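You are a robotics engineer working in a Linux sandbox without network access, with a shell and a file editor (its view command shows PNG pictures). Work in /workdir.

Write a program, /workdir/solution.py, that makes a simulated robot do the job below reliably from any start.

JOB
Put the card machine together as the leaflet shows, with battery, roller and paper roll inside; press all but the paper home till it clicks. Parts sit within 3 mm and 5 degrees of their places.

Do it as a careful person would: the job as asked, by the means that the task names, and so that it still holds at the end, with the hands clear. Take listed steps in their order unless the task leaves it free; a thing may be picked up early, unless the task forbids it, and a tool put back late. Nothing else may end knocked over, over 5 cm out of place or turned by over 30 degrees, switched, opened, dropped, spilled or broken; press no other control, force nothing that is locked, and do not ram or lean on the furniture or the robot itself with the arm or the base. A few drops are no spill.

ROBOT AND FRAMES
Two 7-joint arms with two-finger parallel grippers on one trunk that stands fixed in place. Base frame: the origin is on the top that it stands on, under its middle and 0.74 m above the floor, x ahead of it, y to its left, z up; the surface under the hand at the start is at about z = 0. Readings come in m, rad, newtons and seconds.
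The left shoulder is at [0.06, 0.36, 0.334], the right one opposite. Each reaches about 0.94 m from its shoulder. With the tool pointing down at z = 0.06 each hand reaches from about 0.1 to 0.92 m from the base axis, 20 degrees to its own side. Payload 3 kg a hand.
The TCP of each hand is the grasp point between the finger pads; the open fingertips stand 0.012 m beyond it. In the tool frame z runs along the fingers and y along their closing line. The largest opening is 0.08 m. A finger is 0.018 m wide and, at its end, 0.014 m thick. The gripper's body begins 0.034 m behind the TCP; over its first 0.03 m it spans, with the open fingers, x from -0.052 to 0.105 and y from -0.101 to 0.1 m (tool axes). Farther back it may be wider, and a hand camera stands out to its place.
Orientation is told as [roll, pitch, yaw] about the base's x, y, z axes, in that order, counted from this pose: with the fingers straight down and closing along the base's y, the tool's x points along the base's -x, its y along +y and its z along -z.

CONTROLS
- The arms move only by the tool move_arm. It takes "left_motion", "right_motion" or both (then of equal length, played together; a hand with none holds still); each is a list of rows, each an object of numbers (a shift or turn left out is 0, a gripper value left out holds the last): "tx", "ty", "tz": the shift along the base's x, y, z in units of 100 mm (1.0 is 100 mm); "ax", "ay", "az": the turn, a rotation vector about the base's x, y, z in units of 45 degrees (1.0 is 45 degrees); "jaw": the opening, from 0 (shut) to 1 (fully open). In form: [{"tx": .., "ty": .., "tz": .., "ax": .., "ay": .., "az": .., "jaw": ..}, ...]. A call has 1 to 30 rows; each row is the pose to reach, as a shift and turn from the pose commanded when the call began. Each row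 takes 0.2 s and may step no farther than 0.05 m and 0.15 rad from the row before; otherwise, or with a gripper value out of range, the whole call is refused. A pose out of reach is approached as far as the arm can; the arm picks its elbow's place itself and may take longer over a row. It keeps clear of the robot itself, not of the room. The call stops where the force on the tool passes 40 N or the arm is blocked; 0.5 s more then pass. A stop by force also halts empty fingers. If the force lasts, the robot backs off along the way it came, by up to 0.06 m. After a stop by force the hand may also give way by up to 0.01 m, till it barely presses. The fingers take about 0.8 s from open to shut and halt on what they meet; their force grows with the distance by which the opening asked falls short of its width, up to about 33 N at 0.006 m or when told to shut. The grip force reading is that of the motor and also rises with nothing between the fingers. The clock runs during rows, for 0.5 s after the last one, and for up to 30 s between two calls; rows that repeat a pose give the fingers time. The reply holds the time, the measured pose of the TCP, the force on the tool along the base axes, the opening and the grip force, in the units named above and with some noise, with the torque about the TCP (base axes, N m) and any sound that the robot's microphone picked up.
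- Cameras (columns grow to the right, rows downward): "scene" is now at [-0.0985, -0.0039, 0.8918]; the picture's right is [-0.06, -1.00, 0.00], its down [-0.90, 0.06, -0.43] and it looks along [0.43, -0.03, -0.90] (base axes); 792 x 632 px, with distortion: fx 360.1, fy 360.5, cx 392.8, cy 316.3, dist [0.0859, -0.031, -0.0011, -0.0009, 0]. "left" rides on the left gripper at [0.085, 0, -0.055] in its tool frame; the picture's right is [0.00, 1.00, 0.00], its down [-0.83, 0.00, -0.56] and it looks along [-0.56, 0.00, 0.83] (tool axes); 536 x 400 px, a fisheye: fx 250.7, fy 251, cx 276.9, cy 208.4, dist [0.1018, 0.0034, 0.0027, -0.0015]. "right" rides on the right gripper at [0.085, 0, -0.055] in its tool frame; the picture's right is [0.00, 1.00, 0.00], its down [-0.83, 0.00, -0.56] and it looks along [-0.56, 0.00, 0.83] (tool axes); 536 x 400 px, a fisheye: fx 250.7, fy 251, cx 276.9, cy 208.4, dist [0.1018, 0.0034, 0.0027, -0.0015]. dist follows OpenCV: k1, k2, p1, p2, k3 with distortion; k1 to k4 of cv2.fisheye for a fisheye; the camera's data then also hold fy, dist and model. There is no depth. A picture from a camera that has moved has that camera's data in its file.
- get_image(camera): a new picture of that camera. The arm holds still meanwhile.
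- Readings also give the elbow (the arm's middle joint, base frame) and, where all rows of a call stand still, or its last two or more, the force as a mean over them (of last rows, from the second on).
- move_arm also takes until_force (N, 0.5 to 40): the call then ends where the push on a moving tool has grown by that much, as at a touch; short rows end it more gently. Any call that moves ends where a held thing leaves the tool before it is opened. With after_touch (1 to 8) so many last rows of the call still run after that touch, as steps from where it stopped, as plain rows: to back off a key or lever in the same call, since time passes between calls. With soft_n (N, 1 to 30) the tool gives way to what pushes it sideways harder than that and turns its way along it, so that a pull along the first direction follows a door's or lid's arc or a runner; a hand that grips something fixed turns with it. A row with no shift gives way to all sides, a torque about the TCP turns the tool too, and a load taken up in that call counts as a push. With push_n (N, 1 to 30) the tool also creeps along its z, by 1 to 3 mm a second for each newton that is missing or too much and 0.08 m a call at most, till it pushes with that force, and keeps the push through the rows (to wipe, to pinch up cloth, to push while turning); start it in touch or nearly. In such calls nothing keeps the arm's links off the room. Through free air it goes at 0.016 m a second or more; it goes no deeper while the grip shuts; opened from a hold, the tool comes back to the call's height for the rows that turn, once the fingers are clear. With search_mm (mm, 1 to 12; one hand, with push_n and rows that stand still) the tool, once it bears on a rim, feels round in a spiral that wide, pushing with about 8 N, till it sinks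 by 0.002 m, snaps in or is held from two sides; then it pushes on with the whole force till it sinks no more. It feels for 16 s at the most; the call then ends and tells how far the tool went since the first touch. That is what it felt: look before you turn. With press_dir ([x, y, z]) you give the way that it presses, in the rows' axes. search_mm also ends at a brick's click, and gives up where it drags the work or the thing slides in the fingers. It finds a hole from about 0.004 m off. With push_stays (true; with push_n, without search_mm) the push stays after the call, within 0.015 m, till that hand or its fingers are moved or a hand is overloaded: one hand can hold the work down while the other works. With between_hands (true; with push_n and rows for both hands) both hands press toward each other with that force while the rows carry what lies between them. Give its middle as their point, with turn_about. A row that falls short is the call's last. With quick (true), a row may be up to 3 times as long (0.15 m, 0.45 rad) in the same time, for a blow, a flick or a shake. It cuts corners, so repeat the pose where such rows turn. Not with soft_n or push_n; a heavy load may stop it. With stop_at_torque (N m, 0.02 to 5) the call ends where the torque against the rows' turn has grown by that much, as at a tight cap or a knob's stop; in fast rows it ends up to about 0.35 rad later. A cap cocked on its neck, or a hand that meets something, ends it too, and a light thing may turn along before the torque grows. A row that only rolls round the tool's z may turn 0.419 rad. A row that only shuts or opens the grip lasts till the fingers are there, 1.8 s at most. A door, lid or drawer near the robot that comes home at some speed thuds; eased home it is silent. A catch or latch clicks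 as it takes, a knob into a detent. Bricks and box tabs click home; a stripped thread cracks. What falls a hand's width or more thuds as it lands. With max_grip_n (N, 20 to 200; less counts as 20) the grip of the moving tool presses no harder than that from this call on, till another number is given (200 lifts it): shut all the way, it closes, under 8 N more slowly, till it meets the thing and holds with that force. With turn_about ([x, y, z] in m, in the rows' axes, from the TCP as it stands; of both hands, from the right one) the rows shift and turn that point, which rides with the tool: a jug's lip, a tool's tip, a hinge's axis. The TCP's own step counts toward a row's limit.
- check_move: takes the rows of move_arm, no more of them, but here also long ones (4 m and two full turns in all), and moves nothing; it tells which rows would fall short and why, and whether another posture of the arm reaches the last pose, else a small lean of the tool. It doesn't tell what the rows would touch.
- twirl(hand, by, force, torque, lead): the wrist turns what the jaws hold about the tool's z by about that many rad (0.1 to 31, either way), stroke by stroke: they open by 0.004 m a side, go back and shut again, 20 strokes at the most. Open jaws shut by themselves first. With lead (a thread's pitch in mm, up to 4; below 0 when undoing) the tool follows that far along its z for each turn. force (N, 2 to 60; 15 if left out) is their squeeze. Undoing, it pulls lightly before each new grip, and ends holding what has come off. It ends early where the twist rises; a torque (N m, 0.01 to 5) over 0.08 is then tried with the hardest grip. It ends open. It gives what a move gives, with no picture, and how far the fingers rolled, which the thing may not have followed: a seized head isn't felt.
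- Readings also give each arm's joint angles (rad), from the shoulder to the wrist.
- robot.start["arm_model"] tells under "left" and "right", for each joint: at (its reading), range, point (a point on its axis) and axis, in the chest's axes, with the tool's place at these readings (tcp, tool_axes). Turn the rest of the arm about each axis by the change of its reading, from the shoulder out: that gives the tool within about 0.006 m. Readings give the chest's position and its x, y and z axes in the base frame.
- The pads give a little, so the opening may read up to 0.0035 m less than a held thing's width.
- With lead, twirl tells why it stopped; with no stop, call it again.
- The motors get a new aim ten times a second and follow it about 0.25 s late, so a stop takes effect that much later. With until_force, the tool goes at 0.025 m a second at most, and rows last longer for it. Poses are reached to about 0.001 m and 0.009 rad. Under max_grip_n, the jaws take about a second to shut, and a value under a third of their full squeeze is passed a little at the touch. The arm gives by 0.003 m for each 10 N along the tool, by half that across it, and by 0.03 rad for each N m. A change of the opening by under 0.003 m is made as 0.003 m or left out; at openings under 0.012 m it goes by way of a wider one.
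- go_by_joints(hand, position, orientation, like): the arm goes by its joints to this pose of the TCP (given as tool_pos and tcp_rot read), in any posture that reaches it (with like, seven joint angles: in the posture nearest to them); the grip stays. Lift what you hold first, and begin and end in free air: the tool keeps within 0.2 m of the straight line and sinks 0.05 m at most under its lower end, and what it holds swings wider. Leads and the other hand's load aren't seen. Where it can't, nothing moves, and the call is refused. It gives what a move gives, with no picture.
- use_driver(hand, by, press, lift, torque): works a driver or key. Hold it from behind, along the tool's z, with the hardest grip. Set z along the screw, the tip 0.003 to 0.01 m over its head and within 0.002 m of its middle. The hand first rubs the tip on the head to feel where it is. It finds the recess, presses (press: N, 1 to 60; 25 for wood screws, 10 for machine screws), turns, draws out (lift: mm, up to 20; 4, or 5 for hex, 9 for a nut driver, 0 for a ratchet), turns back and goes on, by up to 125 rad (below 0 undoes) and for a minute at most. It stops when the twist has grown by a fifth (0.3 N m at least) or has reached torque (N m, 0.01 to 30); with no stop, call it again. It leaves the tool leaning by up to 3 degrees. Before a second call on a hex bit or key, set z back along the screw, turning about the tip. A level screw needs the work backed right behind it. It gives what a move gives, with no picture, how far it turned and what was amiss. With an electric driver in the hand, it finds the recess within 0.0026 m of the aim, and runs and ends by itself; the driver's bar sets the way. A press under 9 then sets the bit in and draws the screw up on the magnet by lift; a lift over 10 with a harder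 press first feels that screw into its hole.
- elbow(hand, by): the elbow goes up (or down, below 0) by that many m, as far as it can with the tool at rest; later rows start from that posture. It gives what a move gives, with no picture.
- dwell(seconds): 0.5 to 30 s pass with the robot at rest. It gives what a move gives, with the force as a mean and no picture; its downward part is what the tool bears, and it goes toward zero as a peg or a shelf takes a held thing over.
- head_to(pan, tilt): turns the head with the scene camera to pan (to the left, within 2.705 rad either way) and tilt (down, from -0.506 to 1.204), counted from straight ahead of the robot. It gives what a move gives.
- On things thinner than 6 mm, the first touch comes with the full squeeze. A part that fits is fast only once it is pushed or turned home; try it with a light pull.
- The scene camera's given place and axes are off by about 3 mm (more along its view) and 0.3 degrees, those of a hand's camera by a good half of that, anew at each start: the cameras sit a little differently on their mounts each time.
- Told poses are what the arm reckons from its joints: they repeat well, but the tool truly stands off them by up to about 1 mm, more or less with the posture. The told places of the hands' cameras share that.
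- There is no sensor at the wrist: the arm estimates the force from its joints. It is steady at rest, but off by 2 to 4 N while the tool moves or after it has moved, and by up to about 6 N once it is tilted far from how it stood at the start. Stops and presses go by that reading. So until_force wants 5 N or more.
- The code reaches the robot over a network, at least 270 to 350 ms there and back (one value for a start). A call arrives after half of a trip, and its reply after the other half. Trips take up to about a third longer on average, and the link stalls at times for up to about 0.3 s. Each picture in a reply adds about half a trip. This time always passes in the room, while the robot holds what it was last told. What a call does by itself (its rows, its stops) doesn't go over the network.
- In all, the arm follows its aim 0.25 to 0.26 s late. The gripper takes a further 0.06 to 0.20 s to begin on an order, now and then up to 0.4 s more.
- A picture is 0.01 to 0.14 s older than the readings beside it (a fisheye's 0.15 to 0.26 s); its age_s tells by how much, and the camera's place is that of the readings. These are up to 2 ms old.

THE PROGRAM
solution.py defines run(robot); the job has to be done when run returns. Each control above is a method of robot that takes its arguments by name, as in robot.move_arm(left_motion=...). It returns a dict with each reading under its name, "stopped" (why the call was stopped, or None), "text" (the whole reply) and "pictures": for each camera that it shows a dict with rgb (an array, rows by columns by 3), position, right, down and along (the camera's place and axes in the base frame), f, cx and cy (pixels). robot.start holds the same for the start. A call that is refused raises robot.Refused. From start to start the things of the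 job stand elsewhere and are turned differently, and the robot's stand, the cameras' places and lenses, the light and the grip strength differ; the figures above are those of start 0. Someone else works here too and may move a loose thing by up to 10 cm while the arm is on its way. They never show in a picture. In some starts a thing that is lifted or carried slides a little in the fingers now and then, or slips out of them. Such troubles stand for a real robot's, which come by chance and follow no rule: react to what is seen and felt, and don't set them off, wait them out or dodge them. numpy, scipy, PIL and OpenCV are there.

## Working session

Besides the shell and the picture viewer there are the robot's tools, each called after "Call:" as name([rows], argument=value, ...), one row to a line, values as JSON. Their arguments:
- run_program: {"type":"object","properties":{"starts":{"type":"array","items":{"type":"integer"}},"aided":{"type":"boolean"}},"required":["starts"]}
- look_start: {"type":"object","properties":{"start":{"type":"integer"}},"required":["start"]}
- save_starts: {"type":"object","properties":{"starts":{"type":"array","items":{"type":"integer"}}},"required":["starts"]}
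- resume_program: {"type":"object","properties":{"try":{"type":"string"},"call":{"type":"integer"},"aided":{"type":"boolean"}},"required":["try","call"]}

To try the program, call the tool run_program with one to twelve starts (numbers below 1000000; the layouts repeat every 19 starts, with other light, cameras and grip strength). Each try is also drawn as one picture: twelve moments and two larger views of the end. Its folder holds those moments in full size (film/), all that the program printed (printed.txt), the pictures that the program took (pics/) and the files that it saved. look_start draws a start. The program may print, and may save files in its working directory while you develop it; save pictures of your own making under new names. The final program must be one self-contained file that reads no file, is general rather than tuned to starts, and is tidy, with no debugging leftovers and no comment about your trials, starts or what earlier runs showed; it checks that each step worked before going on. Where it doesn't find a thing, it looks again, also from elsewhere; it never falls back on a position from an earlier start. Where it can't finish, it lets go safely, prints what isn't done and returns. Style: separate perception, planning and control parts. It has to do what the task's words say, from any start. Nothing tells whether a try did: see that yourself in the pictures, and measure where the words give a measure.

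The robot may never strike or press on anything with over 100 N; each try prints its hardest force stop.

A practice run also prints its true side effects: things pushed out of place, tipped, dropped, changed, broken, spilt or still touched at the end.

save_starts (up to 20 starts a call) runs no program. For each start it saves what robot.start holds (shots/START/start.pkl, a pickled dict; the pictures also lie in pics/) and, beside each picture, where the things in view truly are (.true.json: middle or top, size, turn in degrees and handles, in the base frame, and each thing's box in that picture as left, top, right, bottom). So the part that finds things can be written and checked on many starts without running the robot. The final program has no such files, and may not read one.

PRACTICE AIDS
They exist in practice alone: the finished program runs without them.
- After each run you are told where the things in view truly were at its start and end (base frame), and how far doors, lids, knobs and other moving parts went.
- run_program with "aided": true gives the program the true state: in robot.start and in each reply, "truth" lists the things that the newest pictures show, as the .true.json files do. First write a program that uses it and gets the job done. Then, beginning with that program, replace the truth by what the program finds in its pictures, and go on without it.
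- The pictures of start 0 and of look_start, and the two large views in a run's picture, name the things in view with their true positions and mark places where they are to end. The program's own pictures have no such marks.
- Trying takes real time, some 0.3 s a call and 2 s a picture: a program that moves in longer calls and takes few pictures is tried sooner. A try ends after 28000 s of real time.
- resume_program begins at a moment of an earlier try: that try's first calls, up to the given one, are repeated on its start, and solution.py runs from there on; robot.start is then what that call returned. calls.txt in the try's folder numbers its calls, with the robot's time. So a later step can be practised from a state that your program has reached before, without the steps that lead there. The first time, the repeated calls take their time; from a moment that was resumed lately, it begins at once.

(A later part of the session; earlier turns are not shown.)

```bash
cd /workdir && cut -c1-230 runs/014_start54/dev.txt | head -90
```

```text
  #0 found cov:0.76@443,39,-16 key:0.32@233,295,-105 scr:0.63@381,192,90 bat:0.95@272,169,-62 pri:0.47@323,-247,139 pap:0.82@102,-216,120 rol:0.52@460,-278,0
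  calib [270.48  -0.23   0.     0.     0.     0.07] [ 0.23 -1.13 -0.57  0.03  0.    0.  ]
  calib [271.56  -0.41  -0.     0.     0.    -0.14] [ 0.15 -1.3  -4.34 -0.02  0.01  0.  ]
  #33 found cov:0.82@443,42,-16 key:0.29@233,297,-105 scr:0.68@381,195,90 bat:0.95@271,172,-62 pri:0.52@323,-244,139 pap:0.75@102,-213,120 rol:0.43@460,-275,1
  #34 grasp battery right [271.36 172.07  17.     0.    -0.   118.09] open 0.054 cost 1.1 legs 3 ([0.271, 0.172, 0.006], -64.0, 0)
  #37 found scr:0.97@381,194,89 bat:0.97@272,172,-64
  #38 grasp battery right [271.99 172.36  16.99  -0.     0.   115.85] open 0.054 cost 1.1 legs 3 ([0.271, 0.172, 0.006], -64.0, 0)
  #43 hold [  0.95   0.16 -10.78   0.     0.01 179.99] 0.99
The battery: DRILL.
  #51 found cov:0.79@443,42,-17 key:0.29@233,297,-105 scr:0.68@381,195,90 bat:0.80@219,68,-0 pri:0.52@323,-244,139 pap:0.76@102,-213,120 rol:0.40@460,-274,1
  #52 grasp battery right [218.92  73.28  17.     0.     0.    89.8 ] open 0.060 cost 6.0 legs 3 ([0.217, 0.068, 0.01], -3.0, 14)
  #55 found cov:1.00@445,41,-18 scr:0.88@381,195,89 bat:0.53@218,68,-1
  #58 tumbled [217.8  67.4   9.5 -13.7  -1.8  -2.5] tilt 14 0.95 232 ([0.217, 0.068, 0.01], -3.0, 14)
  #59 grasp battery right [217.54  70.05  22.28  13.66   1.79 177.5 ] open 0.042 cost 4.7 legs 3 ([0.217, 0.068, 0.01], -3.0, 14)
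  #61 found bat:1.00@217,67,-2
  #64 tumbled [218.   67.4  10.6 -14.3  -2.3  -2. ] tilt 14 1.0 268 ([0.217, 0.068, 0.01], -3.0, 14)
  #65 grasp battery right [217.7   70.15  22.72  14.3    2.26 177.99] open 0.042 cost 3.9 legs 3 ([0.217, 0.068, 0.01], -3.0, 14)
  #70 hold [  0.12   0.18 -12.44   0.     1.11 179.96] 0.93
  #73 hold [  0.22   0.12 -12.4    0.     1.37 179.98] 1.0
      rel [-1.88 -0.25 28.49 -0.32  0.24 -0.22] mach [ 0.92 -0.06  0.11  0.15  0.05  0.01]
  #75 hold [  0.18   0.34 -12.47   0.     1.3  179.97] 1.0
      rel [ 1.07  0.24  5.54 -0.39  0.16 -0.23] mach [ 0.62 -0.41  0.1   0.23  0.05  0.01]
  #77 hold [  0.23   0.43 -12.5    0.     1.24 179.98] 1.0
      rel [-0.03  0.29  5.71  0.09 -0.29  0.32] mach [ 0.56 -0.46 -0.01  0.2   0.04  0.01]
  #78 t209.9 right {'until_force': 9} [0.2162, 0.0001, 0.0403] [0.002, 0.021, 3.138] F [0.9, 0.1, 0.0] gap 0.0348 TOUCH {'stopped in row 3 (right hand)': "the force on the tool changed by as much as was asked; the commanded pose n
  #79 t211.9 right {'push_n': 14} [0.2161, -0.0002, 0.0389] [0.002, 0.024, 3.14] F [-0.6, -2.5, 14.3] gap 0.0348 None {'heard': 'snap'}
  #80 t213.4 right {} [0.2162, -0.0004, 0.0387] [0.002, 0.021, 3.14] F [-0.2, 0.4, 0.1] gap 0.0359 stopped in row 1 (right hand): the force on the tool passed its limit at 40 N (the readings are from after the stop); the commanded
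  #81 t214.9 right {} [0.2141, -0.0003, 0.0983] [0.003, 0.017, 3.138] F [0.9, 1.1, -2.1] gap 0.0348 stopped in row 3 (right hand): the held thing left the tool; the commanded pose is now the measured one {'stopped in row 3 (right 
The battery: the arm was stopped on its way.
  #87 found cov:0.82@443,42,-17 key:0.28@233,297,-105 scr:0.69@381,195,90 bat:0.66@229,-7,0 pri:0.50@323,-244,139 pap:0.74@102,-213,120 rol:0.44@460,-274,1
  #87 no grasp
  #90 found cov:0.80@443,41,-18 key:0.95@231,297,-104 scr:0.91@378,195,89 bat:0.32@227,-4,1 pri:0.97@322,-244,141
  #93 tumbled [217.5  -6.   29.8   0.9  -5.5   0.1] tilt 6 0.94 180 ([0.218, -0.006, 0.031], 0.0, 5)
  #94 grasp battery left [ 216.46   -6.18   40.72   -0.85   -2.1  -179.78] open 0.054 cost 1.3 legs 3 ([0.218, -0.006, 0.031], 0.0, 5)
  #97 found bat:0.79@218,-5,0 pap:0.92@100,-214,120
  #100 tumbled [217.9  -6.   31.1  -5.1  -3.6   0.2] tilt 6 0.88 230 ([0.218, -0.006, 0.031], 0.0, 5)
  #101 grasp battery left [ 217.2    -5.01   42.04    5.07    3.63 -179.77] open 0.046 cost 1.9 legs 3 ([0.218, -0.006, 0.031], 0.0, 5)
  #106 hold [  -0.25    0.17  -10.79    0.      1.35 -180.  ] 1.0
  #109 hold [   0.01    0.26  -10.49    0.      1.84 -179.98] 0.99
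      rel [ 0.78 -0.21 27.9  -0.23  0.32 -0.3 ] mach [-0.6  -0.02 -0.08 -0.    0.03  0.19]
  #111 hold [  -0.12    0.05  -10.41    0.      2.03 -179.96] 0.99
      rel [-0.07  0.03  6.1   0.39  0.19 -0.17] mach [-0.45  0.17  0.1   0.01  0.06  0.15]
  #113 t308.5 left {'push_n': 14} [0.2143, 0.0002, 0.037] [0.002, 0.039, -3.138] F [-0.9, 2.7, 14.0] gap 0.0352 None 
  #114 t310.5 left {'push_n': 22} [0.2143, 0.0001, 0.037] [0.002, 0.039, -3.138] F [-1.5, 4.1, 20.9] gap 0.0352 None 
  #115 t312.5 left {'push_n': 30} [0.2143, 0.0001, 0.0369] [0.002, 0.04, -3.138] F [-2.0, 5.3, 27.6] gap 0.0352 None 
  #118 hold [  -0.05    0.1   -10.45    0.      1.91 -179.95] 0.99
      rel [ 0.1  -0.64 13.78 -0.   -0.47  0.28] mach [-0.39  0.01 -0.12  0.    0.03  0.22]
  #120 hold [  -0.26    0.33  -10.57    0.      1.95 -179.96] 0.99
      rel [-0.    0.64  6.02 -0.05 -0.04  0.17] mach [-1.92 -0.09 -0.18  0.06 -0.01  0.21]
  #122 hold [  -0.13    0.27  -10.57    0.      1.97 -179.94] 0.99
      rel [ 0.13  0.22  6.02 -0.02  0.13 -0.22] mach [-2.13  0.08 -0.18  0.02  0.    0.2 ]
  #124 t325.0 left {'push_n': 14} [0.2134, -0.0005, 0.0369] [0.001, 0.04, -3.14] F [2.2, 4.5, 13.3] gap 0.0352 None 
  #125 t327.0 left {'push_n': 22} [0.2134, -0.0005, 0.0368] [0.001, 0.04, -3.14] F [1.6, 5.9, 20.1] gap 0.0352 None 
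  #126 t328.9 left {'push_n': 30} [0.2134, -0.0005, 0.0368] [0.001, 0.04, -3.142] F [-1.5, 6.8, 27.3] gap 0.0352 None 
  #129 hold [  -0.08    0.19  -10.54    0.      2.06 -179.92] 0.99
      rel [-2.13 -0.64 13.91 -0.11 -0.01  0.11] mach [-0.59  0.01 -0.04 -0.    0.06  0.19]
  #131 hold [  -0.23    0.21  -10.56    0.01    2.11 -179.91] 1.0
      rel [-0.13  0.17  6.17 -0.09 -0.1  -0.01] mach [ 0.79 -0.02  0.09 -0.02  0.04  0.21]
  #133 t338.6 left {'push_n': 14} [0.2151, -0.0002, 0.0381] [0.002, 0.045, -3.14] F [-4.5, 2.5, 13.5] gap 0.0352 None 
  #134 t340.6 left {'push_n': 22} [0.2151, -0.0002, 0.0381] [0.002, 0.045, -3.14] F [-4.3, 2.8, 16.4] gap 0.0352 None 
  #135 t342.6 left {'push_n': 30} [0.2152, -0.0002, 0.038] [0.002, 0.044, -3.14] F [-7.7, 4.8, 28.0] gap 0.0352 None 
The battery: it would not go home.
  #141 t352.8 left {'until_force': 9} [0.3, 0.1198, 0.0306] [0.002, 0.031, -2.998] F [-0.3, 1.6, -0.1] gap 0.0352 TOUCH {'stopped in row 6 (left hand)': "the force on the tool changed by as much as was asked; the commanded pose no
  #142 t354.1 left {'until_force': 13} [0.2998, 0.1197, 0.0305] [0.002, 0.039, -2.998] F [1.3, 0.9, 0.1] gap 0.0352 TOUCH {'stopped in row 2 (left hand)': "the force on the tool changed by as much as was asked; the commanded pose 
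  #149 found cov:0.70@456,57,-29 key:0.28@233,297,-105 scr:0.63@380,198,90 bat:0.75@308,121,1 pri:0.50@323,-244,139 pap:0.84@102,-213,120
  #150 grasp battery right [308.21 121.45  17.     0.    -0.   180.92] open 0.054 cost 1.1 legs 3 ([0.301, 0.12, 0.02], 8.0, 0)
  #153 found key:0.77@233,298,-105 scr:0.96@381,198,91 bat:0.25@281,123,96
  #156 tumbled [301.9 119.5  20.3  -0.2  -1.2   8.1] tilt 1 0.96 285 ([0.301, 0.12, 0.02], 8.0, 0)
  #157 grasp battery right [301.68 119.5   31.3    0.21   1.23 188.09] open 0.054 cost 1.2 legs 3 ([0.301, 0.12, 0.02], 8.0, 0)
  #162 hold [ -0.58   0.22 -11.28   0.     0.59 180.  ] 0.9
  #165 hold [  -0.6     0.13  -11.37    0.      0.8  -179.97] 0.94
      rel [ 2.35  0.12 28.77 -0.4  -0.24  0.31] mach [-1.21  0.05 -0.22 -0.    0.01  0.05]
  #166 t418.1 right {'until_force': 9} [0.2129, -0.0007, 0.0439] [-0.002, 0.012, 3.142] F [0.5, -1.4, -2.2] gap 0.0352 TOUCH {'stopped in row 9 (right hand)': "the force on the tool changed by as much as was asked; the commanded p
  #167 hold [  -0.26    0.06  -11.31    0.      0.84 -179.95] 0.95
      rel [-2.27 -0.63  6.47  0.11  0.11  0.22] mach [ 0.    0.17  0.12  0.01  0.05 -0.01]
  #169 hold [  -0.38    0.01  -11.48    0.      0.9  -179.93] 0.96
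      rel [ 0.5   0.46  6.03  0.21 -0.33 -0.01] mach [-1.14  0.15  0.    0.02  0.02  0.01]
  #171 t425.2 right {'push_n': 14} [0.2148, -0.0003, 0.0381] [-0.002, 0.016, 3.136] F [-0.9, -2.6, 10.1] gap 0.0352 None 
  #172 t427.2 right {'push_n': 22} [0.2149, -0.0001, 0.038] [-0.002, 0.016, 3.136] F [-2.1, -5.1, 20.3] gap 0.0352 None 
  #173 t429.3 right {'push_n': 30} [0.215, 0.0001, 0.038] [-0.004, 0.015, 3.138] F [-3.5, -4.5, 29.7] gap 0.0352 None 
  #176 hold [  -0.25    0.21  -11.47    0.01    0.74 -179.95] 0.94
      rel [ 0.68 -0.27 13.21  0.28 -0.18  0.38] mach [-1.11  0.1   0.02  0.02  0.    0.02]
  #178 hold [  -0.18    0.11  -11.49    0.01    0.74 -179.93] 0.98
      rel [-2.47  0.52  6.35  0.16  0.09 -0.19] mach [ 0.01  0.07 -0.04  0.02  0.02  0.02]
  #180 hold [   0.18    0.22  -11.26    0.01    0.83 -179.94] 0.95
      rel [ 0.06 -0.3   6.05 -0.18  0.01 -0.19] mach [-1.64  0.12  0.19  0.01  0.01  0.01]
  #182 t442.1 right {'push_n': 14} [0.2147, 0.0003, 0.038] [-0.004, 0.017, 3.138] F [1.8, -3.7, 12.7] gap 0.0352 None 
  #183 t444.1 right {'push_n': 22} [0.2147, 0.0005, 0.038] [-0.004, 0.018, 3.136] F [1.0, -5.3, 19.2] gap 0.0352 None 
  #184 t446.1 right {'push_n': 30} [0.2146, 0.0006, 0.0379] [-0.002, 0.017, 3.138] F [0.2, -8.1, 29.7] gap 0.0352 None 
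  #187 hold [   0.1     0.02  -11.37    0.01    0.76 -179.91] 0.99
```

View /workdir/runs/014_start54/film.png

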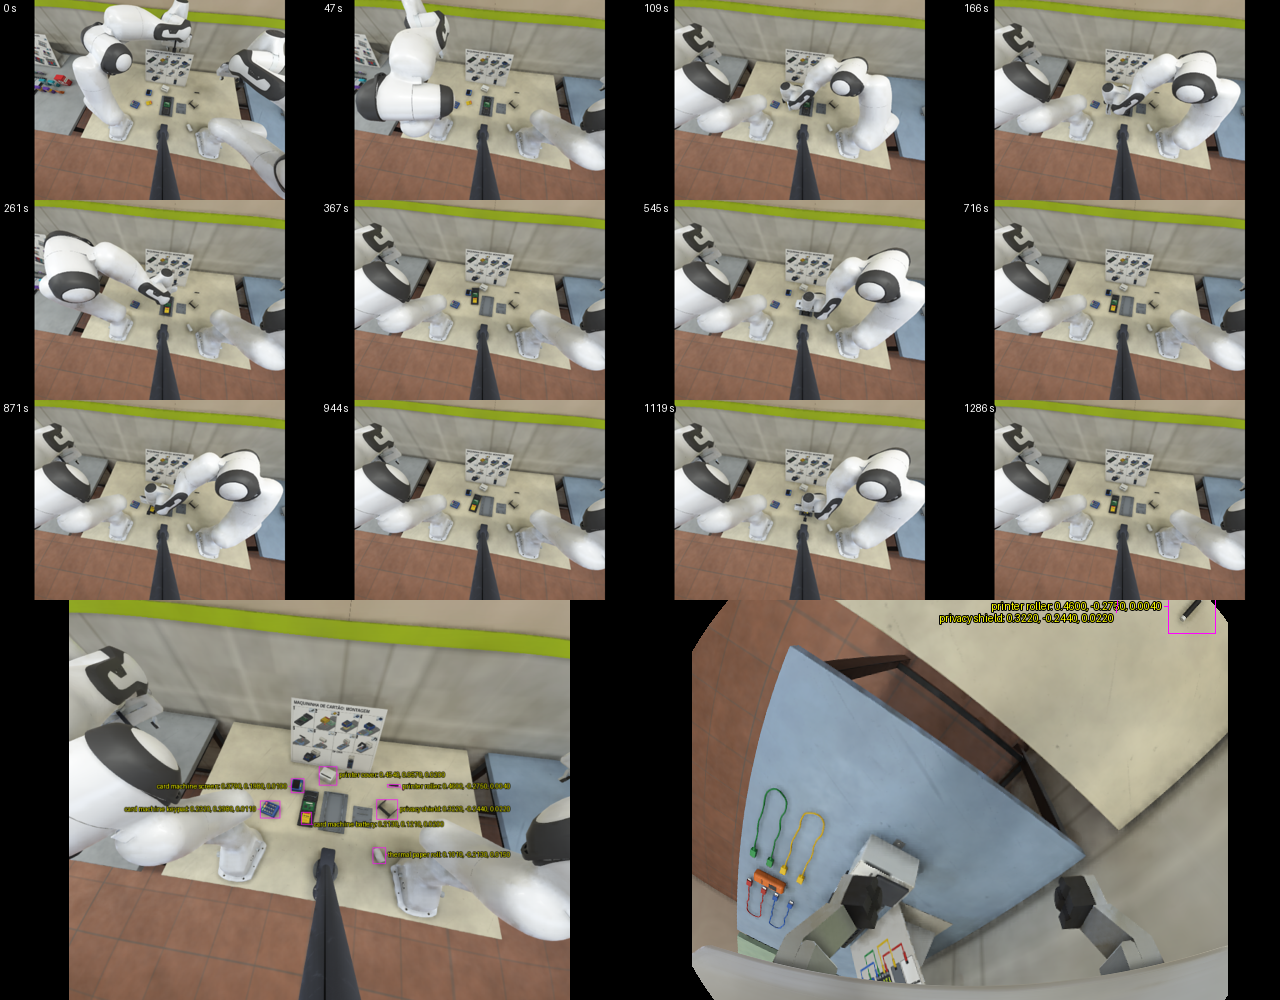

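```bash
cd /workdir && grep -H "passed its limit" runs/0{08,09,10,11,12,13,14}_*/dev.txt | cut -c1-170; echo; grep -n -A22 "roller: DRILL" runs/014_start49/dev.txt | cut -c1-260
```

```text
runs/013_start38/dev.txt:  #201 t467.8 left {} [0.335, 0.0297, 0.1611] [0.021, -0.784, -2.058] F [-2.4, 6.1, -1.6] gap 0.0604 stopped in row 3 (left hand): the force on t
runs/013_start38/dev.txt:  #206 t471.8 left {} [0.3344, 0.0143, 0.1658] [0.032, -0.786, -2.086] F [-1.2, 6.0, -1.6] gap 0.0658 stopped in row 2 (left hand): the force on 
runs/013_start38/dev.txt:  #210 t474.2 left {} [0.3329, 0.0044, 0.1693] [0.037, -0.791, -2.101] F [-1.8, 7.4, -2.3] gap 0.0659 stopped in row 3 (left hand): the force on 
runs/014_start54/dev.txt:  #80 t213.4 right {} [0.2162, -0.0004, 0.0387] [0.002, 0.021, 3.14] F [-0.2, 0.4, 0.1] gap 0.0359 stopped in row 1 (right hand): the force on th

79:The roller: DRILL.
80-  #219 found cov:0.62@373,-289,137 pri:0.76@417,-142,109 pap:0.87@181,-256,75 rol:0.32@466,183,44
81-  #219 no grasp
82-  #222 found rol:0.90@463,181,38
83-  #225 tumbled [463.4 180.7   4.5  -0.   -0.   37.4] tilt 0 0.9 118.8 ([0.464, 0.182, 0.005], 37.0, 44)
84-  #225 no grasp
85-The roller: no hand can get at it.
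86-  #230 found cov:0.68@373,-289,137 pri:0.76@417,-142,109 pap:0.88@181,-256,75 rol:0.63@466,183,44
87-  #230 no grasp
88-  #233 found rol:0.90@464,181,38
89-  #236 tumbled [463.4 180.9   4.5  -0.   -0.   37.6] tilt 0 0.9 118.8 ([0.464, 0.182, 0.005], 37.0, 44)
90-  #236 no grasp
91-The roller: no hand can get at it.
92-  #241 found cov:0.69@373,-289,137 pri:0.76@417,-142,109 pap:0.88@181,-256,75 rol:0.60@466,183,44
93-  #241 no grasp
94-  #244 found rol:0.95@463,181,38
95-  #247 tumbled [463.4 180.6   4.5  -0.   -0.   37.5] tilt 0 0.91 123.6 ([0.464, 0.182, 0.005], 37.0, 44)
96-  #247 no grasp
97-The roller: no hand can get at it.
98-  #252 found cov:0.62@373,-289,138 pri:0.76@417,-142,109 pap:0.88@181,-256,75 rol:0.61@466,183,44
99-  #252 no grasp
100-  #255 found rol:0.92@463,181,38
101-  #258 tumbled [463.2 180.8   4.5  -0.   -0.   37.4] tilt 0 0.88 115.19999999999999 ([0.464, 0.182, 0.005], 37.0, 44)grep: runs/009_*/dev.txt: No such file or directory
```

View /workdir/runs/014_start49/film.png

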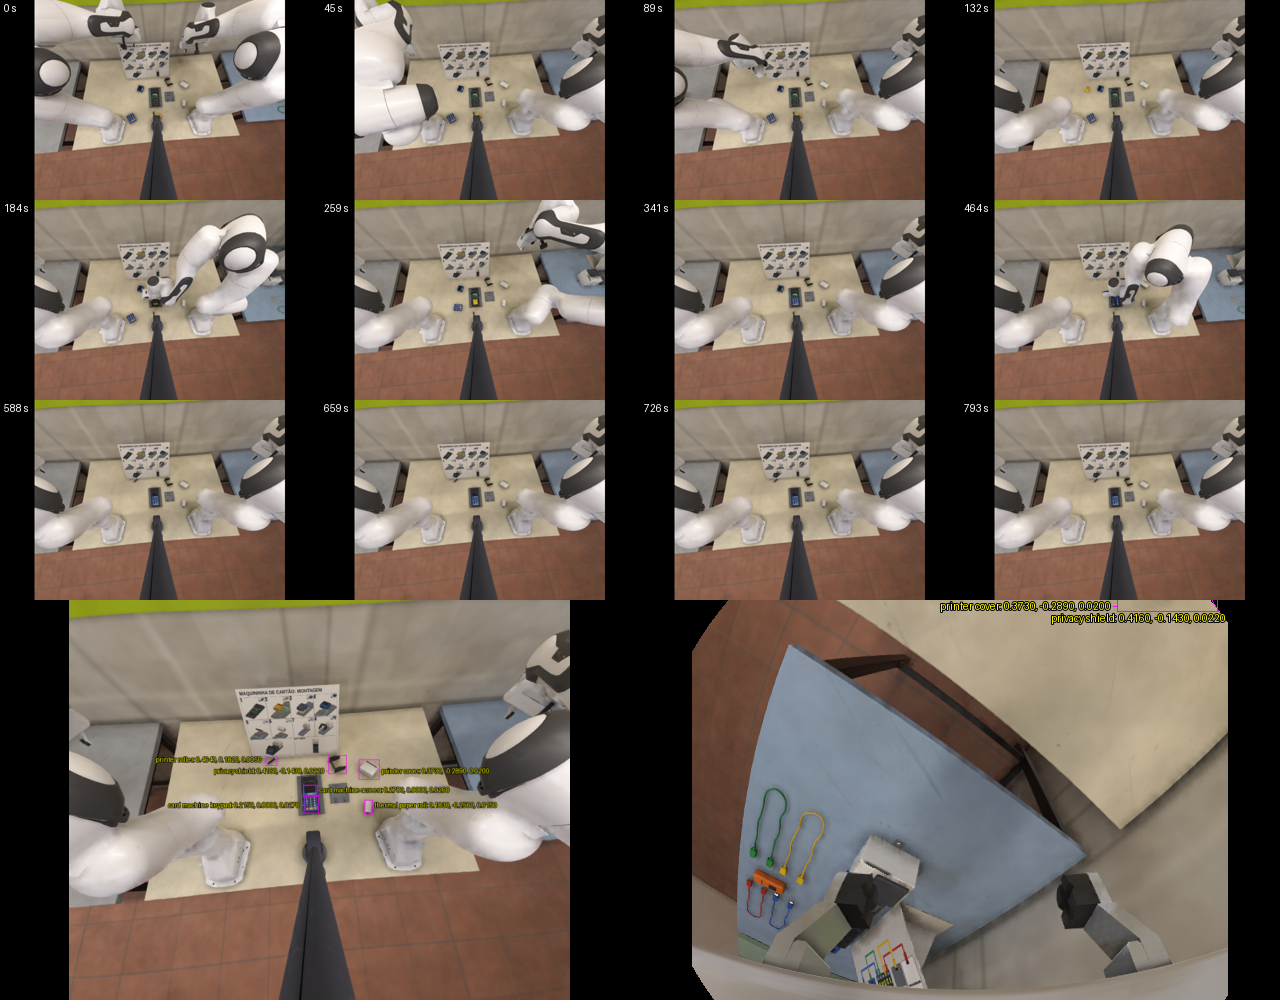

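```bash
cd /workdir/dev && cat common.py ed.py t_why.py t_flip.py t_mc.py; cat ../src/b_view.py
```

```text
import sys,pickle,json,glob,cv2,numpy as np
sys.path.insert(0,'/workdir/dev')
import vw
def load_src(files=None):
    import types
    m=types.ModuleType('sol'); sys.modules['sol']=m
    src=''.join(open(f).read() for f in sorted(glob.glob('/workdir/src/[a-e]_*.py')))
    open('/tmp/sol_cat.py','w').write(src)
    exec(compile(src,'/tmp/sol_cat.py','exec'),m.__dict__); return m
S=load_src()
NAMES={'card machine battery':S.BATTERY,'card machine keypad':S.KEYPAD,'card machine screen':S.SCREEN,'printer roller':S.ROLLER,'thermal paper roll':S.PAPER,'printer cover':S.COVER,'privacy shield':S.SHIELD}
def tpose(t):
    a=np.radians(t['yaw']+90); p=S.make_pose(t['centre'],a*S.Z)
    if t['name']=='leaflet': p=p@S.make_pose([-.0965,0,-t['centre'][2]])
    if t['name']=='card machine body': p[2,3]=0
    return p
def tshape(t): return {'leaflet':S.LEAFLET,'card machine body':S.MACHINE}.get(t['name']) or NAMES[t['name']].shape
def start(s):
    return pickle.load(open(f'/workdir/shots/{s}/start.pkl','rb')),json.load(open(f'/workdir/shots/{s}/pics/000_scene.true.json'))['things']
def wire(img,proj,things,k=1,col=(255,0,255)):
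    for shape,pose in things:
        for s in shape:
            c=S.transform(pose,s.corners)
            if len(c)<20: c=np.concatenate([(c[:,None]*a+c[None]*(1-a)).reshape(-1,3) for a in (0,.17,.33,.5)])
            uv=proj(c); h=cv2.convexHull(((uv+.5)*k*16-8).astype(np.int32))
            cv2.polylines(img,[h],True,col,1,cv2.LINE_AA,4)
    return img
class Run:
    def __init__(s,r):
        s.dir=glob.glob(f'/workdir/runs/{r}*')[0]; s.log=pickle.load(open(s.dir+'/log.pkl','rb')); s.corr={}
        L=[l for l in open(s.dir+'/dev.txt') if l.startswith('  calib')]
        for h,l in zip(('left','right'),L):
            v=np.array(l.split('[')[2].split(']')[0].split(),float); s.corr[h]=S.make_pose(v[:3]/1e3,np.radians(v[3:]))
    def pics(s,cam=None): return [n for n,e in enumerate(s.log) if e[0]=='get_image' and (cam is None or (e[1]['camera']=='scene')==(cam=='scene'))]
    def file(s,n):
        if n==0: return s.dir+'/pics/000_scene.png'
        F=sorted((int(f.split('/')[-1].split('_')[0]),f) for f in glob.glob(s.dir+'/pics/*.png'))
        return [f for k,f in F if k][s.pics().index(n)]
    def state(s,n): return [e[2] for e in s.log[:n+1] if e[2] and 'left_tool_pos' in e[2]][-1]
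    def pic(s,n):
        c=s.log[n][1].get('camera','scene'); p=dict(s.log[n][2]['pictures'][c]); p['rgb']=np.ascontiguousarray(cv2.imread(s.file(n))[...,::-1]); return c,p
    def tool(s,n):
        c=s.log[n][1]['camera']; st=s.state(n); return S.tool_pose(np.r_[st[c+'_tool_pos'],st[c+'_tcp_rot']])
    def view(s,n):
        c,p=s.pic(n); st=s.state(n)
        if c=='scene': return S.View(p,hiding=[(S.limbs(s.log[0][2]['arm_model'][h],st[h+'_joint angles'],st['chest position']),np.eye(4)) for h in('left','right')])
        return S.View(p,s.corr.get(c,np.eye(4)),S.gripper(s.tool(n),st[c+'_finger_gap']))
    def truth(s,n):
        T={}
        for e in s.log[:n+1]:
            for t in (e[2] or {}).get('truth') or []: T[t['name']]=t
        return T
PAL=np.array([[200,190,140],[255,255,255],[0,0,0],[120,120,130],[0,0,255],[255,220,0],[255,0,0],[0,150,0],[160,255,0],[180,220,255]],np.uint8)
np.set_printoptions(suppress=True,linewidth=200,precision=2)
def six(p): return np.r_[p[:3,3]*1000,np.degrees(S.Rotation.from_matrix(p[:3,:3]).as_euler('xyz'))]
def jac(model,q):
    pose=np.eye(4); A=[];P=[]
    for at,a,p,ax in zip(model['at'],q,np.array(model['point']),np.array(model['axis'])):
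        A.append(pose[:3,:3]@ax); P.append(S.transform(pose,p)); pose=pose@S.make_pose(p,(a-at)*ax)@S.make_pose(-p)
    t=S.transform(pose,model['tcp']); A=np.array(A);P=np.array(P)
    return np.vstack([np.cross(A,t-P).T,A.T])
def world_at(R,n,loose=True):
    T=R.truth(n); w=S.World()
    if not hasattr(R,'w0'):
        R.w0=S.World(); v=R.view(0); S.find_leaflet(v,R.w0); S.find_fixtures(v,R.w0)
        L=[l for l in open(R.dir+'/dev.txt') if l.startswith('  calib')][-1]
        m=np.array(L.split('[')[1].split(']')[0].split(),float); m=S.make_pose(m[:3]/1e3,np.radians(m[3:]))
        R.w0.shift(S.make_pose(m[:3,3]-R.w0.machine[:3,3])); R.w0.machine=m
    w.machine,w.rest,w.leaflet=R.w0.machine,R.w0.rest,R.w0.leaflet
    for nm,p in NAMES.items():
        if nm not in T: continue
        if np.linalg.norm(w.seat_pose(p)[:3,3]-T[nm]['centre'])<.009: w.seat(p)
        elif loose: w.loose[p]=tpose(T[nm])
    return w
def true_world(s):
    st,T=start(s); TT={t['name']:tpose(t) for t in T}
    v=S.View(st['pictures']['scene'],hiding=[(S.limbs(st['arm_model'][h],st[h+'_joint angles'],st['chest position']),np.eye(4)) for h in('left','right')])
    w=S.World(); S.find_leaflet(v,w); S.find_fixtures(v,w)
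    m=S.make_pose([.271 if w.machine[0,3]<.296 else .321,round(w.machine[1,3]*20)/20,0]); w.shift(S.make_pose((m-w.machine)[:3,3]))
    w.machine=m; w.rest=S.shifted(w.machine,[-.003,-.135,0])
    w.loose={NAMES[k]:p for k,p in TT.items() if k in NAMES}
    return st,w
def sub(f,a,b):
    f='/workdir/src/'+[g for g in __import__('os').listdir('/workdir/src') if g.startswith(f)][0]
    s=open(f).read(); assert s.count(a)==1,(f,s.count(a),a); open(f,'w').write(s.replace(a,b))
def between(f,a,z,b):
    f='/workdir/src/'+[g for g in __import__('os').listdir('/workdir/src') if g.startswith(f)][0]
    s=open(f).read(); assert s.count(a)==1,(f,s.count(a),a); i=s.index(a); j=s.index(z,i+1) if z else len(s); open(f,'w').write(s[:i]+b+s[j:])
from common import *
from sol import *
st,w=true_world(int(sys.argv[1]))
for part in PARTS:
    if part.name[:3] in sys.argv[2:]:
        names=['leaflet','machine','rest']+[p.name[:5] for p in w.loose]+['m0','m1','bracket','pole']+['foot','shoulder']*2
        ob=Obstacles(w.scene()); th=ob.things; L=[]
        for stance,width,cost in pinches(part,w.loose[part]):
            r=[]
            for t in th: ob.things=[t]; r.append(ob.clearance(hand_points(min(width+.008,.08)),[backed_off(stance,b) for b in (0,.02,.045,HOVER)]))
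            L.append((min(r),stance,width,cost,{n:round(x*1e3,1) for n,x in zip(names,r) if x<.0035}))
        L.sort(key=lambda l:-l[0]); print(part.name,len(L))
        for l in L[:7]: print(l[1]*[1e3,1e3,1e3,57.3,57.3,57.3],round(l[2],3),round(l[3],1),{k:float(v) for k,v in l[4].items()})
    w.seat(part)
from common import *
from sol import *
import time
# plan the whole uprighting of a part that lies on its back or stands on end
rng=np.random.default_rng(int(sys.argv[1]))
for s in map(int,sys.argv[1:]):
    st,w=true_world(s); R={h:Reach(st['arm_model'][h],st['chest position']) for h in('left','right')}
    for part in PARTS:
        if rng.random()<.45:
            p=w.loose[part]@make_pose(turn=X*(np.pi/2 if part.round else np.pi)); p[2,3]-=transform(p,part.corners)[:,2].min(); w.loose[part]=p; out=''; t0=time.time()
            for k in range(6):
                O=[(h,replace(g,stance=x)) for g in grasps(part,w.loose[part],Obstacles(w.scene())) for h in R for x in R[h].windings(g.stance)]
                if not O: out+=' NONE'; break
                h,g=min(O,key=lambda o:o[1].cost_for(R[o[0]],R[o[0]].parked,w.seat_pose(part)[:3,3],[]))
                out+=f' {h[0]}{g.cost:.0f}/s{R[h].strain(g.stance):.1f}'
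                if g.hold.ready(): break
                t1=time.time(); d=next(set_downs(g.hold,R[h],backed_off(g.stance,.045),Obstacles(w.scene(part))),None)
                if d is None: out+=' NOSPOT'; break
                out+=f'>({d[0]:.2f},{d[1]:.2f},{time.time()-t1:.0f}s)'; p=tool_pose(d)@g.hold.pose; dz=transform(p,part.corners)[:,2].min(); p[2,3]-=dz; w.loose[part]=p
                if dz>.001: out+=f'drop{dz*1e3:.0f}'
            print(s,part.name[:9],out,f'{time.time()-t0:.0f}s',flush=True)
        w.seat(part)
from common import *
from sol import *
import time
rng=np.random.default_rng(int(sys.argv[1])); N=bad=0; t0=time.time(); BAD=[]
for s in range(int(sys.argv[1])%2,19,2):
    st,w=true_world(s); R={h:Reach(st['arm_model'][h],st['chest position']) for h in('left','right')}
    for part in PARTS:
        p0=w.loose[part]; k=0
        while k<3:
            a=rng.uniform(0,6.283); p=shifted(p0@make_pose(turn=rng.uniform(-.26,.26)*Z),rng.uniform(.04,.1)*np.array([np.cos(a),np.sin(a),0]))
            o=Obstacles(w.scene(part)); o.things=o.things[:-4]
            if o.distance(transform(p,outside(part)))<.002 or min(np.hypot(p[0,3]-.06,abs(p[1,3])-.36),9)<.12: continue
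            k+=1; N+=1; w.loose[part]=p
            G=grasps(part,p,Obstacles(w.scene()))
            O=[1 for g in G for h in R for x in R[h].windings(g.stance)]
            if not O: bad+=1; print(s,part.name,six(p).round(),len(G),flush=True); BAD.append((s,PARTS.index(part),p))
        w.seat(part)
print(bad,N,time.time()-t0); pickle.dump(BAD,open(f'/tmp/bad{sys.argv[1]}.pkl','wb'))
# ============================================================================
# Perception
# ============================================================================

# For each colour the mean and spread of lightness, redness and blueness, relative to the table.
TONES = {
    TABLE: ((-0.12, 0.000, -0.001), (0.20, 0.006, 0.009)),
    WHITE: ((-0.08, -0.008, 0.034), (0.27, 0.007, 0.013)),
    BLACK: ((-1.35, -0.004, 0.020), (0.33, 0.015, 0.030)),
    GREY: ((-0.58, -0.018, 0.058), (0.21, 0.008, 0.015)),
    BLUE: ((-0.80, -0.072, 0.235), (0.32, 0.024, 0.055)),
    YELLOW: ((-0.45, 0.055, -0.270), (0.30, 0.020, 0.065)),
    RED: ((-0.68, 0.300, -0.160), (0.27, 0.090, 0.075)),
    GREEN: ((-0.75, -0.160, 0.008), (0.35, 0.055, 0.028)),
    LIME: ((-0.30, -0.070, -0.220), (0.27, 0.020, 0.065)),
    STEEL: ((-0.15, -0.015, 0.050), (0.30, 0.008, 0.016)),
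}
SHADE = ((-0.45, -0.002, -0.005), (0.15, 0.012, 0.020))        # the table in a hand's shadow
STRONG = 3.0        # the most that one pixel can count for or against a colour


def told_pose(picture):
    axes = np.array([picture[name] for name in ("right", "down", "along")]).T
    return make_pose(picture["position"], Rotation.from_matrix(axes).as_matrix())


def grow(mask, pixels):
    return cv2.dilate(mask.astype(np.uint8), np.ones((2 * pixels + 1,) * 2, np.uint8)) > 0


class View:
    """One picture with its camera.  A scene is a list of (shape, pose)."""

    def __init__(self, picture, correction=np.eye(4), hiding=()):
        self.hiding = [(MAST + FEET, np.eye(4)), *hiding]       # the robot, where it blocks the sight
        self.rgb = picture["rgb"].astype(np.float32)
        self.height, self.width = self.rgb.shape[:2]
        self.focal = np.array([picture["f"], picture.get("fy", picture["f"])])
        self.centre = np.array([picture["cx"], picture["cy"]])
        self.dist = np.array(picture.get("dist", np.zeros(5)), float)
        self.fisheye = picture.get("model") == "fisheye"
        self.pose = told_pose(picture) @ correction
        self.eye = self.pose[:3, 3]

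    def project(self, points):
        x, y, z = np.moveaxis((points - self.eye) @ self.pose[:3, :3], -1, 0)
        k = self.dist
        if self.fisheye:
            r = np.hypot(x, y) + 1e-12
            t = np.arctan2(r, z)
            scale = t * np.polyval([k[3], k[2], k[1], k[0], 1], np.minimum(t * t, 2.5)) / r
            u, v = x * scale, y * scale
        else:
            x, y = x / np.maximum(z, 1e-3), y / np.maximum(z, 1e-3)
            rr = np.minimum(x * x + y * y, 2.5)
            scale = np.polyval([k[4], k[1], k[0], 1], rr)
            u = x * scale + 2 * k[2] * x * y + k[3] * (rr + 2 * x * x)
            v = y * scale + k[2] * (rr + 2 * y * y) + 2 * k[3] * x * y
        return np.stack([u, v], axis=-1) * self.focal + self.centre

    def rays(self, pixels):
        plane = ((np.reshape(pixels, (-1, 2)) - self.centre) / self.focal).astype(float)
        if self.fisheye:
            angles = np.linspace(0, 1.55, 600)
            radii = angles * np.polyval([*self.dist[3::-1], 1], angles ** 2)
            t = np.interp(np.linalg.norm(plane, axis=1), radii, angles)[:, None]
            local = np.hstack([unit(plane) * np.sin(t), np.cos(t)])
        else:
            straight = cv2.undistortPoints(plane[:, None], np.eye(3), self.dist)[:, 0]
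            local = unit(np.column_stack([straight, np.ones(len(straight))]))
        return local @ self.pose[:3, :3].T

    def on_plane(self, pixels, point, normal=Z):
        """Where the rays of these pixels meet a plane."""
        rays = self.rays(pixels)
        return self.eye + rays * (((point - self.eye) @ normal) / (rays @ normal + 1e-12))[:, None]

    def shows(self, pixels, margin=3):
        """Whether pixels lie in the picture, and off a fisheye's dark corners."""
        inside = ((pixels >= margin) & (pixels < np.array([self.width, self.height]) - margin)).all(axis=-1)
        if self.fisheye:
            inside &= np.linalg.norm((pixels - self.centre) / self.focal, axis=-1) < 1.12
        return inside

    def cast(self, pixels, scene):
        """For each pixel the depth and colour of the nearest solid, and its thing's index (-1: none)."""
        rays = self.rays(pixels)
        depth = np.full(len(rays), np.inf)
        colour = np.full(len(rays), TABLE)
        owner = np.full(len(rays), -1)
        for index, (shape, pose) in enumerate(scene):
            origin, local = transform(inverse(pose), self.eye), rays @ pose[:3, :3]
            for solid in shape:
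                reach = solid.hit(origin, local)
                nearer = reach < depth
                depth[nearer], colour[nearer], owner[nearer] = reach[nearer], solid.colour, index
        return depth, colour, owner

    def grid(self, step):
        return np.stack(np.meshgrid(np.arange(0, self.width, step), np.arange(0, self.height, step)), axis=-1)

    def on_bench(self, pixels):
        """Whether these pixels look at the part of the table where things can lie."""
        places = self.on_plane(pixels, np.zeros(3))[:, :2]
        inside = (self.rays(pixels)[:, 2] < 0) & ((places > BENCH[:, 0]) & (places < BENCH[:, 1])).all(axis=1)
        return inside.reshape(pixels.shape[:-1]) & self.shows(pixels, 0)

    @cached_property
    def balanced(self):
        """The picture in units of the table's colour, which evens out light and camera."""
        pixels = self.grid(4)
        seen = cv2.blur(self.rgb, (3, 3))[::4, ::4]
        red, green, blue = np.moveaxis(seen, -1, 0)
        beige = (green > 70) & (red > 0.93 * green) & (red < 1.35 * green)
        beige &= (blue > 0.55 * green) & (blue < 0.95 * green)
        if (beige & self.on_bench(pixels)).sum() > 200:
            beige &= self.on_bench(pixels)
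        if not beige.any():
            return self.rgb / 170
        table = seen[beige]
        warmth = table[:, 2] / table[:, 1]
        table = table[warmth <= np.percentile(warmth, 25) + 0.04]
        table = table[table[:, 1] >= np.median(table[:, 1])]
        return self.rgb / np.median(table, axis=0).astype(np.float32)

    @cached_property
    def tones(self):
        """Lightness, redness and blueness of each pixel."""
        red, green, blue = np.moveaxis(cv2.GaussianBlur(self.balanced, (0, 0), 0.7), -1, 0)
        total = red + green + blue + 0.3
        return np.stack([np.log(total / 3.3), (red - green) / total, (blue - (red + green) / 2) / total], -1)

    @cached_property
    def likeness(self):
        """How well each pixel suits each colour, as a logarithm; one layer a colour."""
        *layers, shade = (-4 * np.log1p((((self.tones - mean) / spread) ** 2).sum(axis=-1) / 5)
                          for mean, spread in [*TONES.values(), SHADE])
        if self.fisheye:
            layers[TABLE] = np.maximum(layers[TABLE], shade)
        return np.array(layers + [np.maximum(layers[WHITE], layers[TABLE])], np.float32)

    @cached_property
    def membership(self):
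        """How far each pixel can pass for each colour, from 0 to 1."""
        layers = np.exp(0.7 * (self.likeness - self.likeness.max(axis=0)))
        layers[WHITE] = np.max([layers[WHITE], layers[STEEL], 0.4 * layers[TABLE], 0.4 * layers[GREY]], axis=0)
        layers[[GREY, BLUE]] = np.maximum(layers[[GREY, BLUE]], 0.4 * layers[BLACK])
        return layers

    @cached_property
    def vivid(self):
        """The picture with its colours made stronger, for finding borders."""
        grey = self.balanced.mean(axis=-1, keepdims=True)
        return grey + 2.5 * (self.balanced - grey)

    @cached_property
    def grain(self):
        """The step from one pixel to the next that mere noise makes."""
        return np.median(np.linalg.norm(np.diff(cv2.GaussianBlur(self.vivid, (0, 0), 0.9), axis=1), axis=-1))

    def pixel_size(self, point):
        return np.linalg.norm(point - self.eye, axis=-1) / self.focal[0]


@dataclass
class Match:
    pose: np.ndarray
    merit: float            # how well the picture bears it out, 1 at best
    votes: float = 0        # outline points that it bears out, less those that it does not


def best_of(matches):
    return max(matches, key=lambda match: match.merit, default=Match(np.eye(4), 0.0))


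class Finder:
    """Coarse search: slides drawings of a shape over what the known things leave unexplained."""

    def __init__(self, view, hiding, ground, step):
        self.view, self.step = view, step
        self.pixels = view.grid(step)
        self.likeness = view.likeness[:, ::step, ::step]
        self.background = np.maximum(self.likeness[TABLE], self.likeness.max(axis=0) - 1.3 * STRONG)
        self.open = view.on_bench(self.pixels)
        for thing in hiding + view.hiding:
            self.open &= ~grow(self.paint(*thing) != TABLE, 1)
        for thing in ground:
            self.explain(*thing)

    def window(self, shape, pose, margin):
        """Grid corner and pixels of a rectangle round the shape."""
        cells = self.view.project(transform(pose, np.vstack([solid.corners for solid in shape]))) / self.step
        limit = np.array(self.open.shape[::-1])
        margin += np.ptp(cells, axis=0).max() / 12
        low = np.clip(cells.min(axis=0) - margin, -40, limit).astype(int)
        high = np.clip(cells.max(axis=0) + margin + 1, low + 2, limit + 40).astype(int)
        return low, self.step * np.stack(np.meshgrid(*map(np.arange, low, high)), axis=-1)

    def draw(self, shape, pose):
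        corner, pixels = self.window(shape, pose, 4)
        depth, colours, _ = self.view.cast(pixels, [(shape, pose)])
        points = (self.view.rays(pixels) * np.minimum(depth, 2)[:, None]).reshape(len(pixels), -1, 3)
        upright = np.abs(unit(np.cross(*np.gradient(points, axis=(0, 1))))[..., 2]) < 0.4
        colours[(colours == WHITE) & upright.ravel()] = PALE
        return corner, colours.reshape(upright.shape)

    def paint(self, shape, pose):
        corner, colours = self.draw(shape, pose)
        return cut(colours.astype(np.uint8), -corner, self.open.shape)

    def explain(self, shape, pose):
        """Count this thing as background from now on."""
        colours = self.paint(shape, pose)
        for colour in np.unique(colours):
            near = grow(colours == colour, 2)
            self.background[near] = np.maximum(self.background, self.likeness[colour])[near]

    def evidence(self, colour):
        return np.clip(self.likeness[colour] - self.background, -STRONG, STRONG) / STRONG * self.open

    def spots(self, colour, height, size, count):
        """Places over the bench where a patch of this colour and size stands out, the clearest first."""
        cell = size / 12
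        places = np.stack(np.meshgrid(*(np.arange(*span, cell) for span in BENCH), [height]), axis=-1)[:, :, 0]
        layer = cv2.remap(np.maximum(self.evidence(colour), 0).astype(np.float32),
                          (self.view.project(places) / self.step).astype(np.float32), None, cv2.INTER_LINEAR)
        peak = cv2.GaussianBlur(layer, (0, 0), 5) - cv2.GaussianBlur(layer, (0, 0), 10)
        tops = (peak == cv2.dilate(peak, np.ones((13, 13), np.uint8))) & (peak > 0.012)
        if self.view.fisheye:
            tops &= np.linalg.norm(places - self.view.eye, axis=-1) < 1.7 * self.view.eye[2]
        return places[tops][np.argsort(-peak[tops])[:count]]

    def best(self, shape, poses, reach, normal=Z):
        """The best match among the poses, each free to slide by reach in a plane."""
        evidence = {colour: self.evidence(colour) for colour in {PALE, *(solid.colour for solid in shape)}}
        spill = np.maximum(evidence[shape[0].colour], 0)
        best, most = None, -np.inf
        for pose in poses:
            middle = pose[:3, 3]
            cell = self.step * self.view.pixel_size(middle)
            slide = int(reach / cell) + 1
            corner, colours = self.draw(shape, pose)
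            inside = colours != TABLE
            size = np.array(colours.shape) + 2 * slide

            def total(layer, mask):
                return cv2.matchTemplate(cut(layer.astype(np.float32), corner - slide, size),
                                         mask.astype(np.float32), cv2.TM_CCORR)

            score = sum(total(layer, colours == colour) for colour, layer in evidence.items())
            score -= total(spill, grow(inside, 3) & ~grow(inside, 1))
            _, top, _, at = cv2.minMaxLoc(score)
            if top * cell ** 2 > most:
                most, offset = top * cell ** 2, np.array(at) - slide
                visible = (cut(self.open.astype(np.uint8), corner + offset, inside.shape) * inside).sum()
                place = self.view.on_plane(self.view.project(middle) + offset * self.step, middle, normal)[0]
                best = Match(make_pose(place, pose[:3, :3]), top / max(visible, 0.7 * inside.sum(), 1))
        return best


def cut(layer, corner, size):
    """A rectangle of a layer, zero where it lies outside."""
    shift = np.array([[1, 0, -corner[0]], [0, 1, -corner[1]]], float)
    return cv2.warpAffine(layer, shift, (int(size[1]), int(size[0])), flags=cv2.INTER_NEAREST)


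@dataclass
class Outline:
    """Points on the visible colour borders of a shape."""
    points: np.ndarray
    normals: np.ndarray     # in the picture, pointing outward
    inner: np.ndarray       # colour inside
    outer: np.ndarray       # colour outside


def trace(view, shape, pose, scene):
    """The outline of a shape as this view should see it among the things of the scene."""
    points, normals, inner = [], [], []
    for solid in (solid for solid in shape if solid.traced):
        corners = transform(pose, solid.corners)
        sight = unit(corners - view.eye)
        ahead = unit(sight.mean(axis=0))
        across = unit(np.cross(view.pose[:3, 1], ahead))
        flat = sight @ np.array([across, np.cross(ahead, across)]).T / np.maximum(sight @ ahead, 0.02)[:, None]
        ring = cv2.convexHull((1000 * flat).astype(np.float32), returnPoints=False)[:, 0]
        ring = corners[np.append(ring, ring[0])]
        sides = np.diff(ring, axis=0)
        run = np.append(0, np.cumsum(np.linalg.norm(sides, axis=1)))
        spacing = view.pixel_size(ring.mean(axis=0)) * (3 if view.fisheye else 1.5)
        marks = np.arange(spacing / 2, run[-1], spacing)
        index = np.searchsorted(run, marks) - 1
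        along = unit(sides[index])
        on_ring = ring[index] + along * (marks - run[index])[:, None]
        tangent = unit(view.project(on_ring + 1e-4 * along) - view.project(on_ring))
        points.append(on_ring)
        normals.append(tangent[:, ::-1] * [1, -1])
        inner.append(np.full(len(marks), solid.colour))
    points, normals, inner = map(np.concatenate, (points, normals, inner))
    pixels = view.project(points)
    probes = np.stack([pixels - 1.5 * normals, pixels + 0.7 * normals, pixels + 2.5 * normals])
    depth, colour, owner = (values.reshape(3, -1) for values in view.cast(probes, [(shape, pose)] + scene))
    clear = depth[1:].min(axis=0) > np.linalg.norm(points - view.eye, axis=1) - 0.002 - 5 * view.pixel_size(points)
    keep = view.shows(pixels, 5) & clear & (owner[0] == 0) & (colour[0] == inner) & (colour[1:] != inner).all(axis=0)
    return Outline(points[keep], normals[keep], inner[keep], colour[2][keep])


def find_borders(view, outline, reach):
    """For each outline point, how many pixels outward its border lies, and how surely."""
    side = 5                                    # half pixels from a border to its two colours
    offsets = np.arange(-2 * reach - side, 2 * reach + side + 1) / 2
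    lines = view.project(outline.points)[:, None] + offsets[:, None] * outline.normals[:, None]
    sideways = outline.normals[:, None, ::-1] * [1, -1]
    profile = sum(cv2.remap(view.vivid, (lines + k * sideways).astype(np.float32), None, cv2.INTER_CUBIC,
                            borderMode=cv2.BORDER_REPLICATE) for k in (-1.2, 0, 1.2)) / 3
    slope = np.linalg.norm(np.gradient(cv2.GaussianBlur(profile, (9, 1), 1.4), axis=1), axis=-1)
    before, here, after = (slope[:, side + k:len(offsets) - side + k] for k in (-1, 0, 1))

    columns, rows = np.moveaxis(np.clip(lines.round(), 0, [view.width - 1, view.height - 1]).astype(int), -1, 0)
    own = view.membership[outline.inner[:, None], rows, columns]
    other = np.maximum(view.membership[outline.outer[:, None], rows, columns], 0.4 * (1 - own))
    fitting = (own[:, :-2 * side] + 0.03) * (other[:, 2 * side:] + 0.1)
    strength = np.maximum(here - 1.2 * view.grain, 0)
    score = fitting * strength / (strength + 0.03) * ((here >= before) & (here > after))
    best = (score * np.exp(-0.5 * (offsets[side:-side] / reach) ** 2)).argmax(axis=1)
    before, here, after, score = (values[np.arange(len(best)), best] for values in (before, here, after, score))
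    vertex = 0.25 * (after - before) / np.maximum(2 * here - before - after, 1e-6)
    return offsets[side + best] + np.clip(vertex, -0.25, 0.25), score


def nudged(pose, twist):
    """The pose after a small shift and turn in its own frame."""
    return pose @ make_pose(twist[:3], twist[3:])


def measure(view, shape, pose, scene, reach):
    """Offsets of a shape's borders in a view, their sureness, and how each moves with the pose."""
    outline = trace(view, shape, pose, scene + view.hiding)
    if len(outline.points) == 0:
        return np.zeros(0), np.zeros(0), np.zeros((0, 6))
    local = transform(inverse(pose), outline.points)
    moved = np.array([view.project(transform(nudged(pose, 1e-5 * e), local)) for e in np.eye(6)])
    jacobian = ((moved - view.project(outline.points)) * outline.normals).sum(axis=-1).T / 1e-5
    return *find_borders(view, outline, reach), jacobian


def fit(views, shape, pose, scene, freedom, reaches=(8, 4, 2, 2)):
    """Refine a pose on the borders in some views.

    freedom is how far it may be off along and about its own axes.
    Gives the pose and the share of its outline that the pictures bear out.
    """
    twist = np.zeros(6)
    stiffness = np.diag(10 / np.array(freedom) ** 2)
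    for reach in reaches:
        measured = [measure(view, shape, nudged(pose, twist), scene, reach) for view in views]
        offset, sureness, jacobian = map(np.concatenate, zip(*measured))
        if len(offset) < 12:
            return Match(pose, 0.0)
        step = np.zeros(6)
        for tolerance in np.geomspace(reach, max(0.6, reach / 6), 8):
            weight = sureness / (1 + ((offset - jacobian @ step) / tolerance) ** 2) ** 2
            weighted = jacobian.T * weight
            step = np.linalg.solve(weighted @ jacobian + stiffness, weighted @ offset - stiffness @ twist)
        twist += step
    borne_out = (np.abs(offset - jacobian @ step) < 1.0) & (sureness > 0.04)
    return Match(nudged(pose, twist), borne_out.mean(), 2 * borne_out.sum() - len(borne_out))
```

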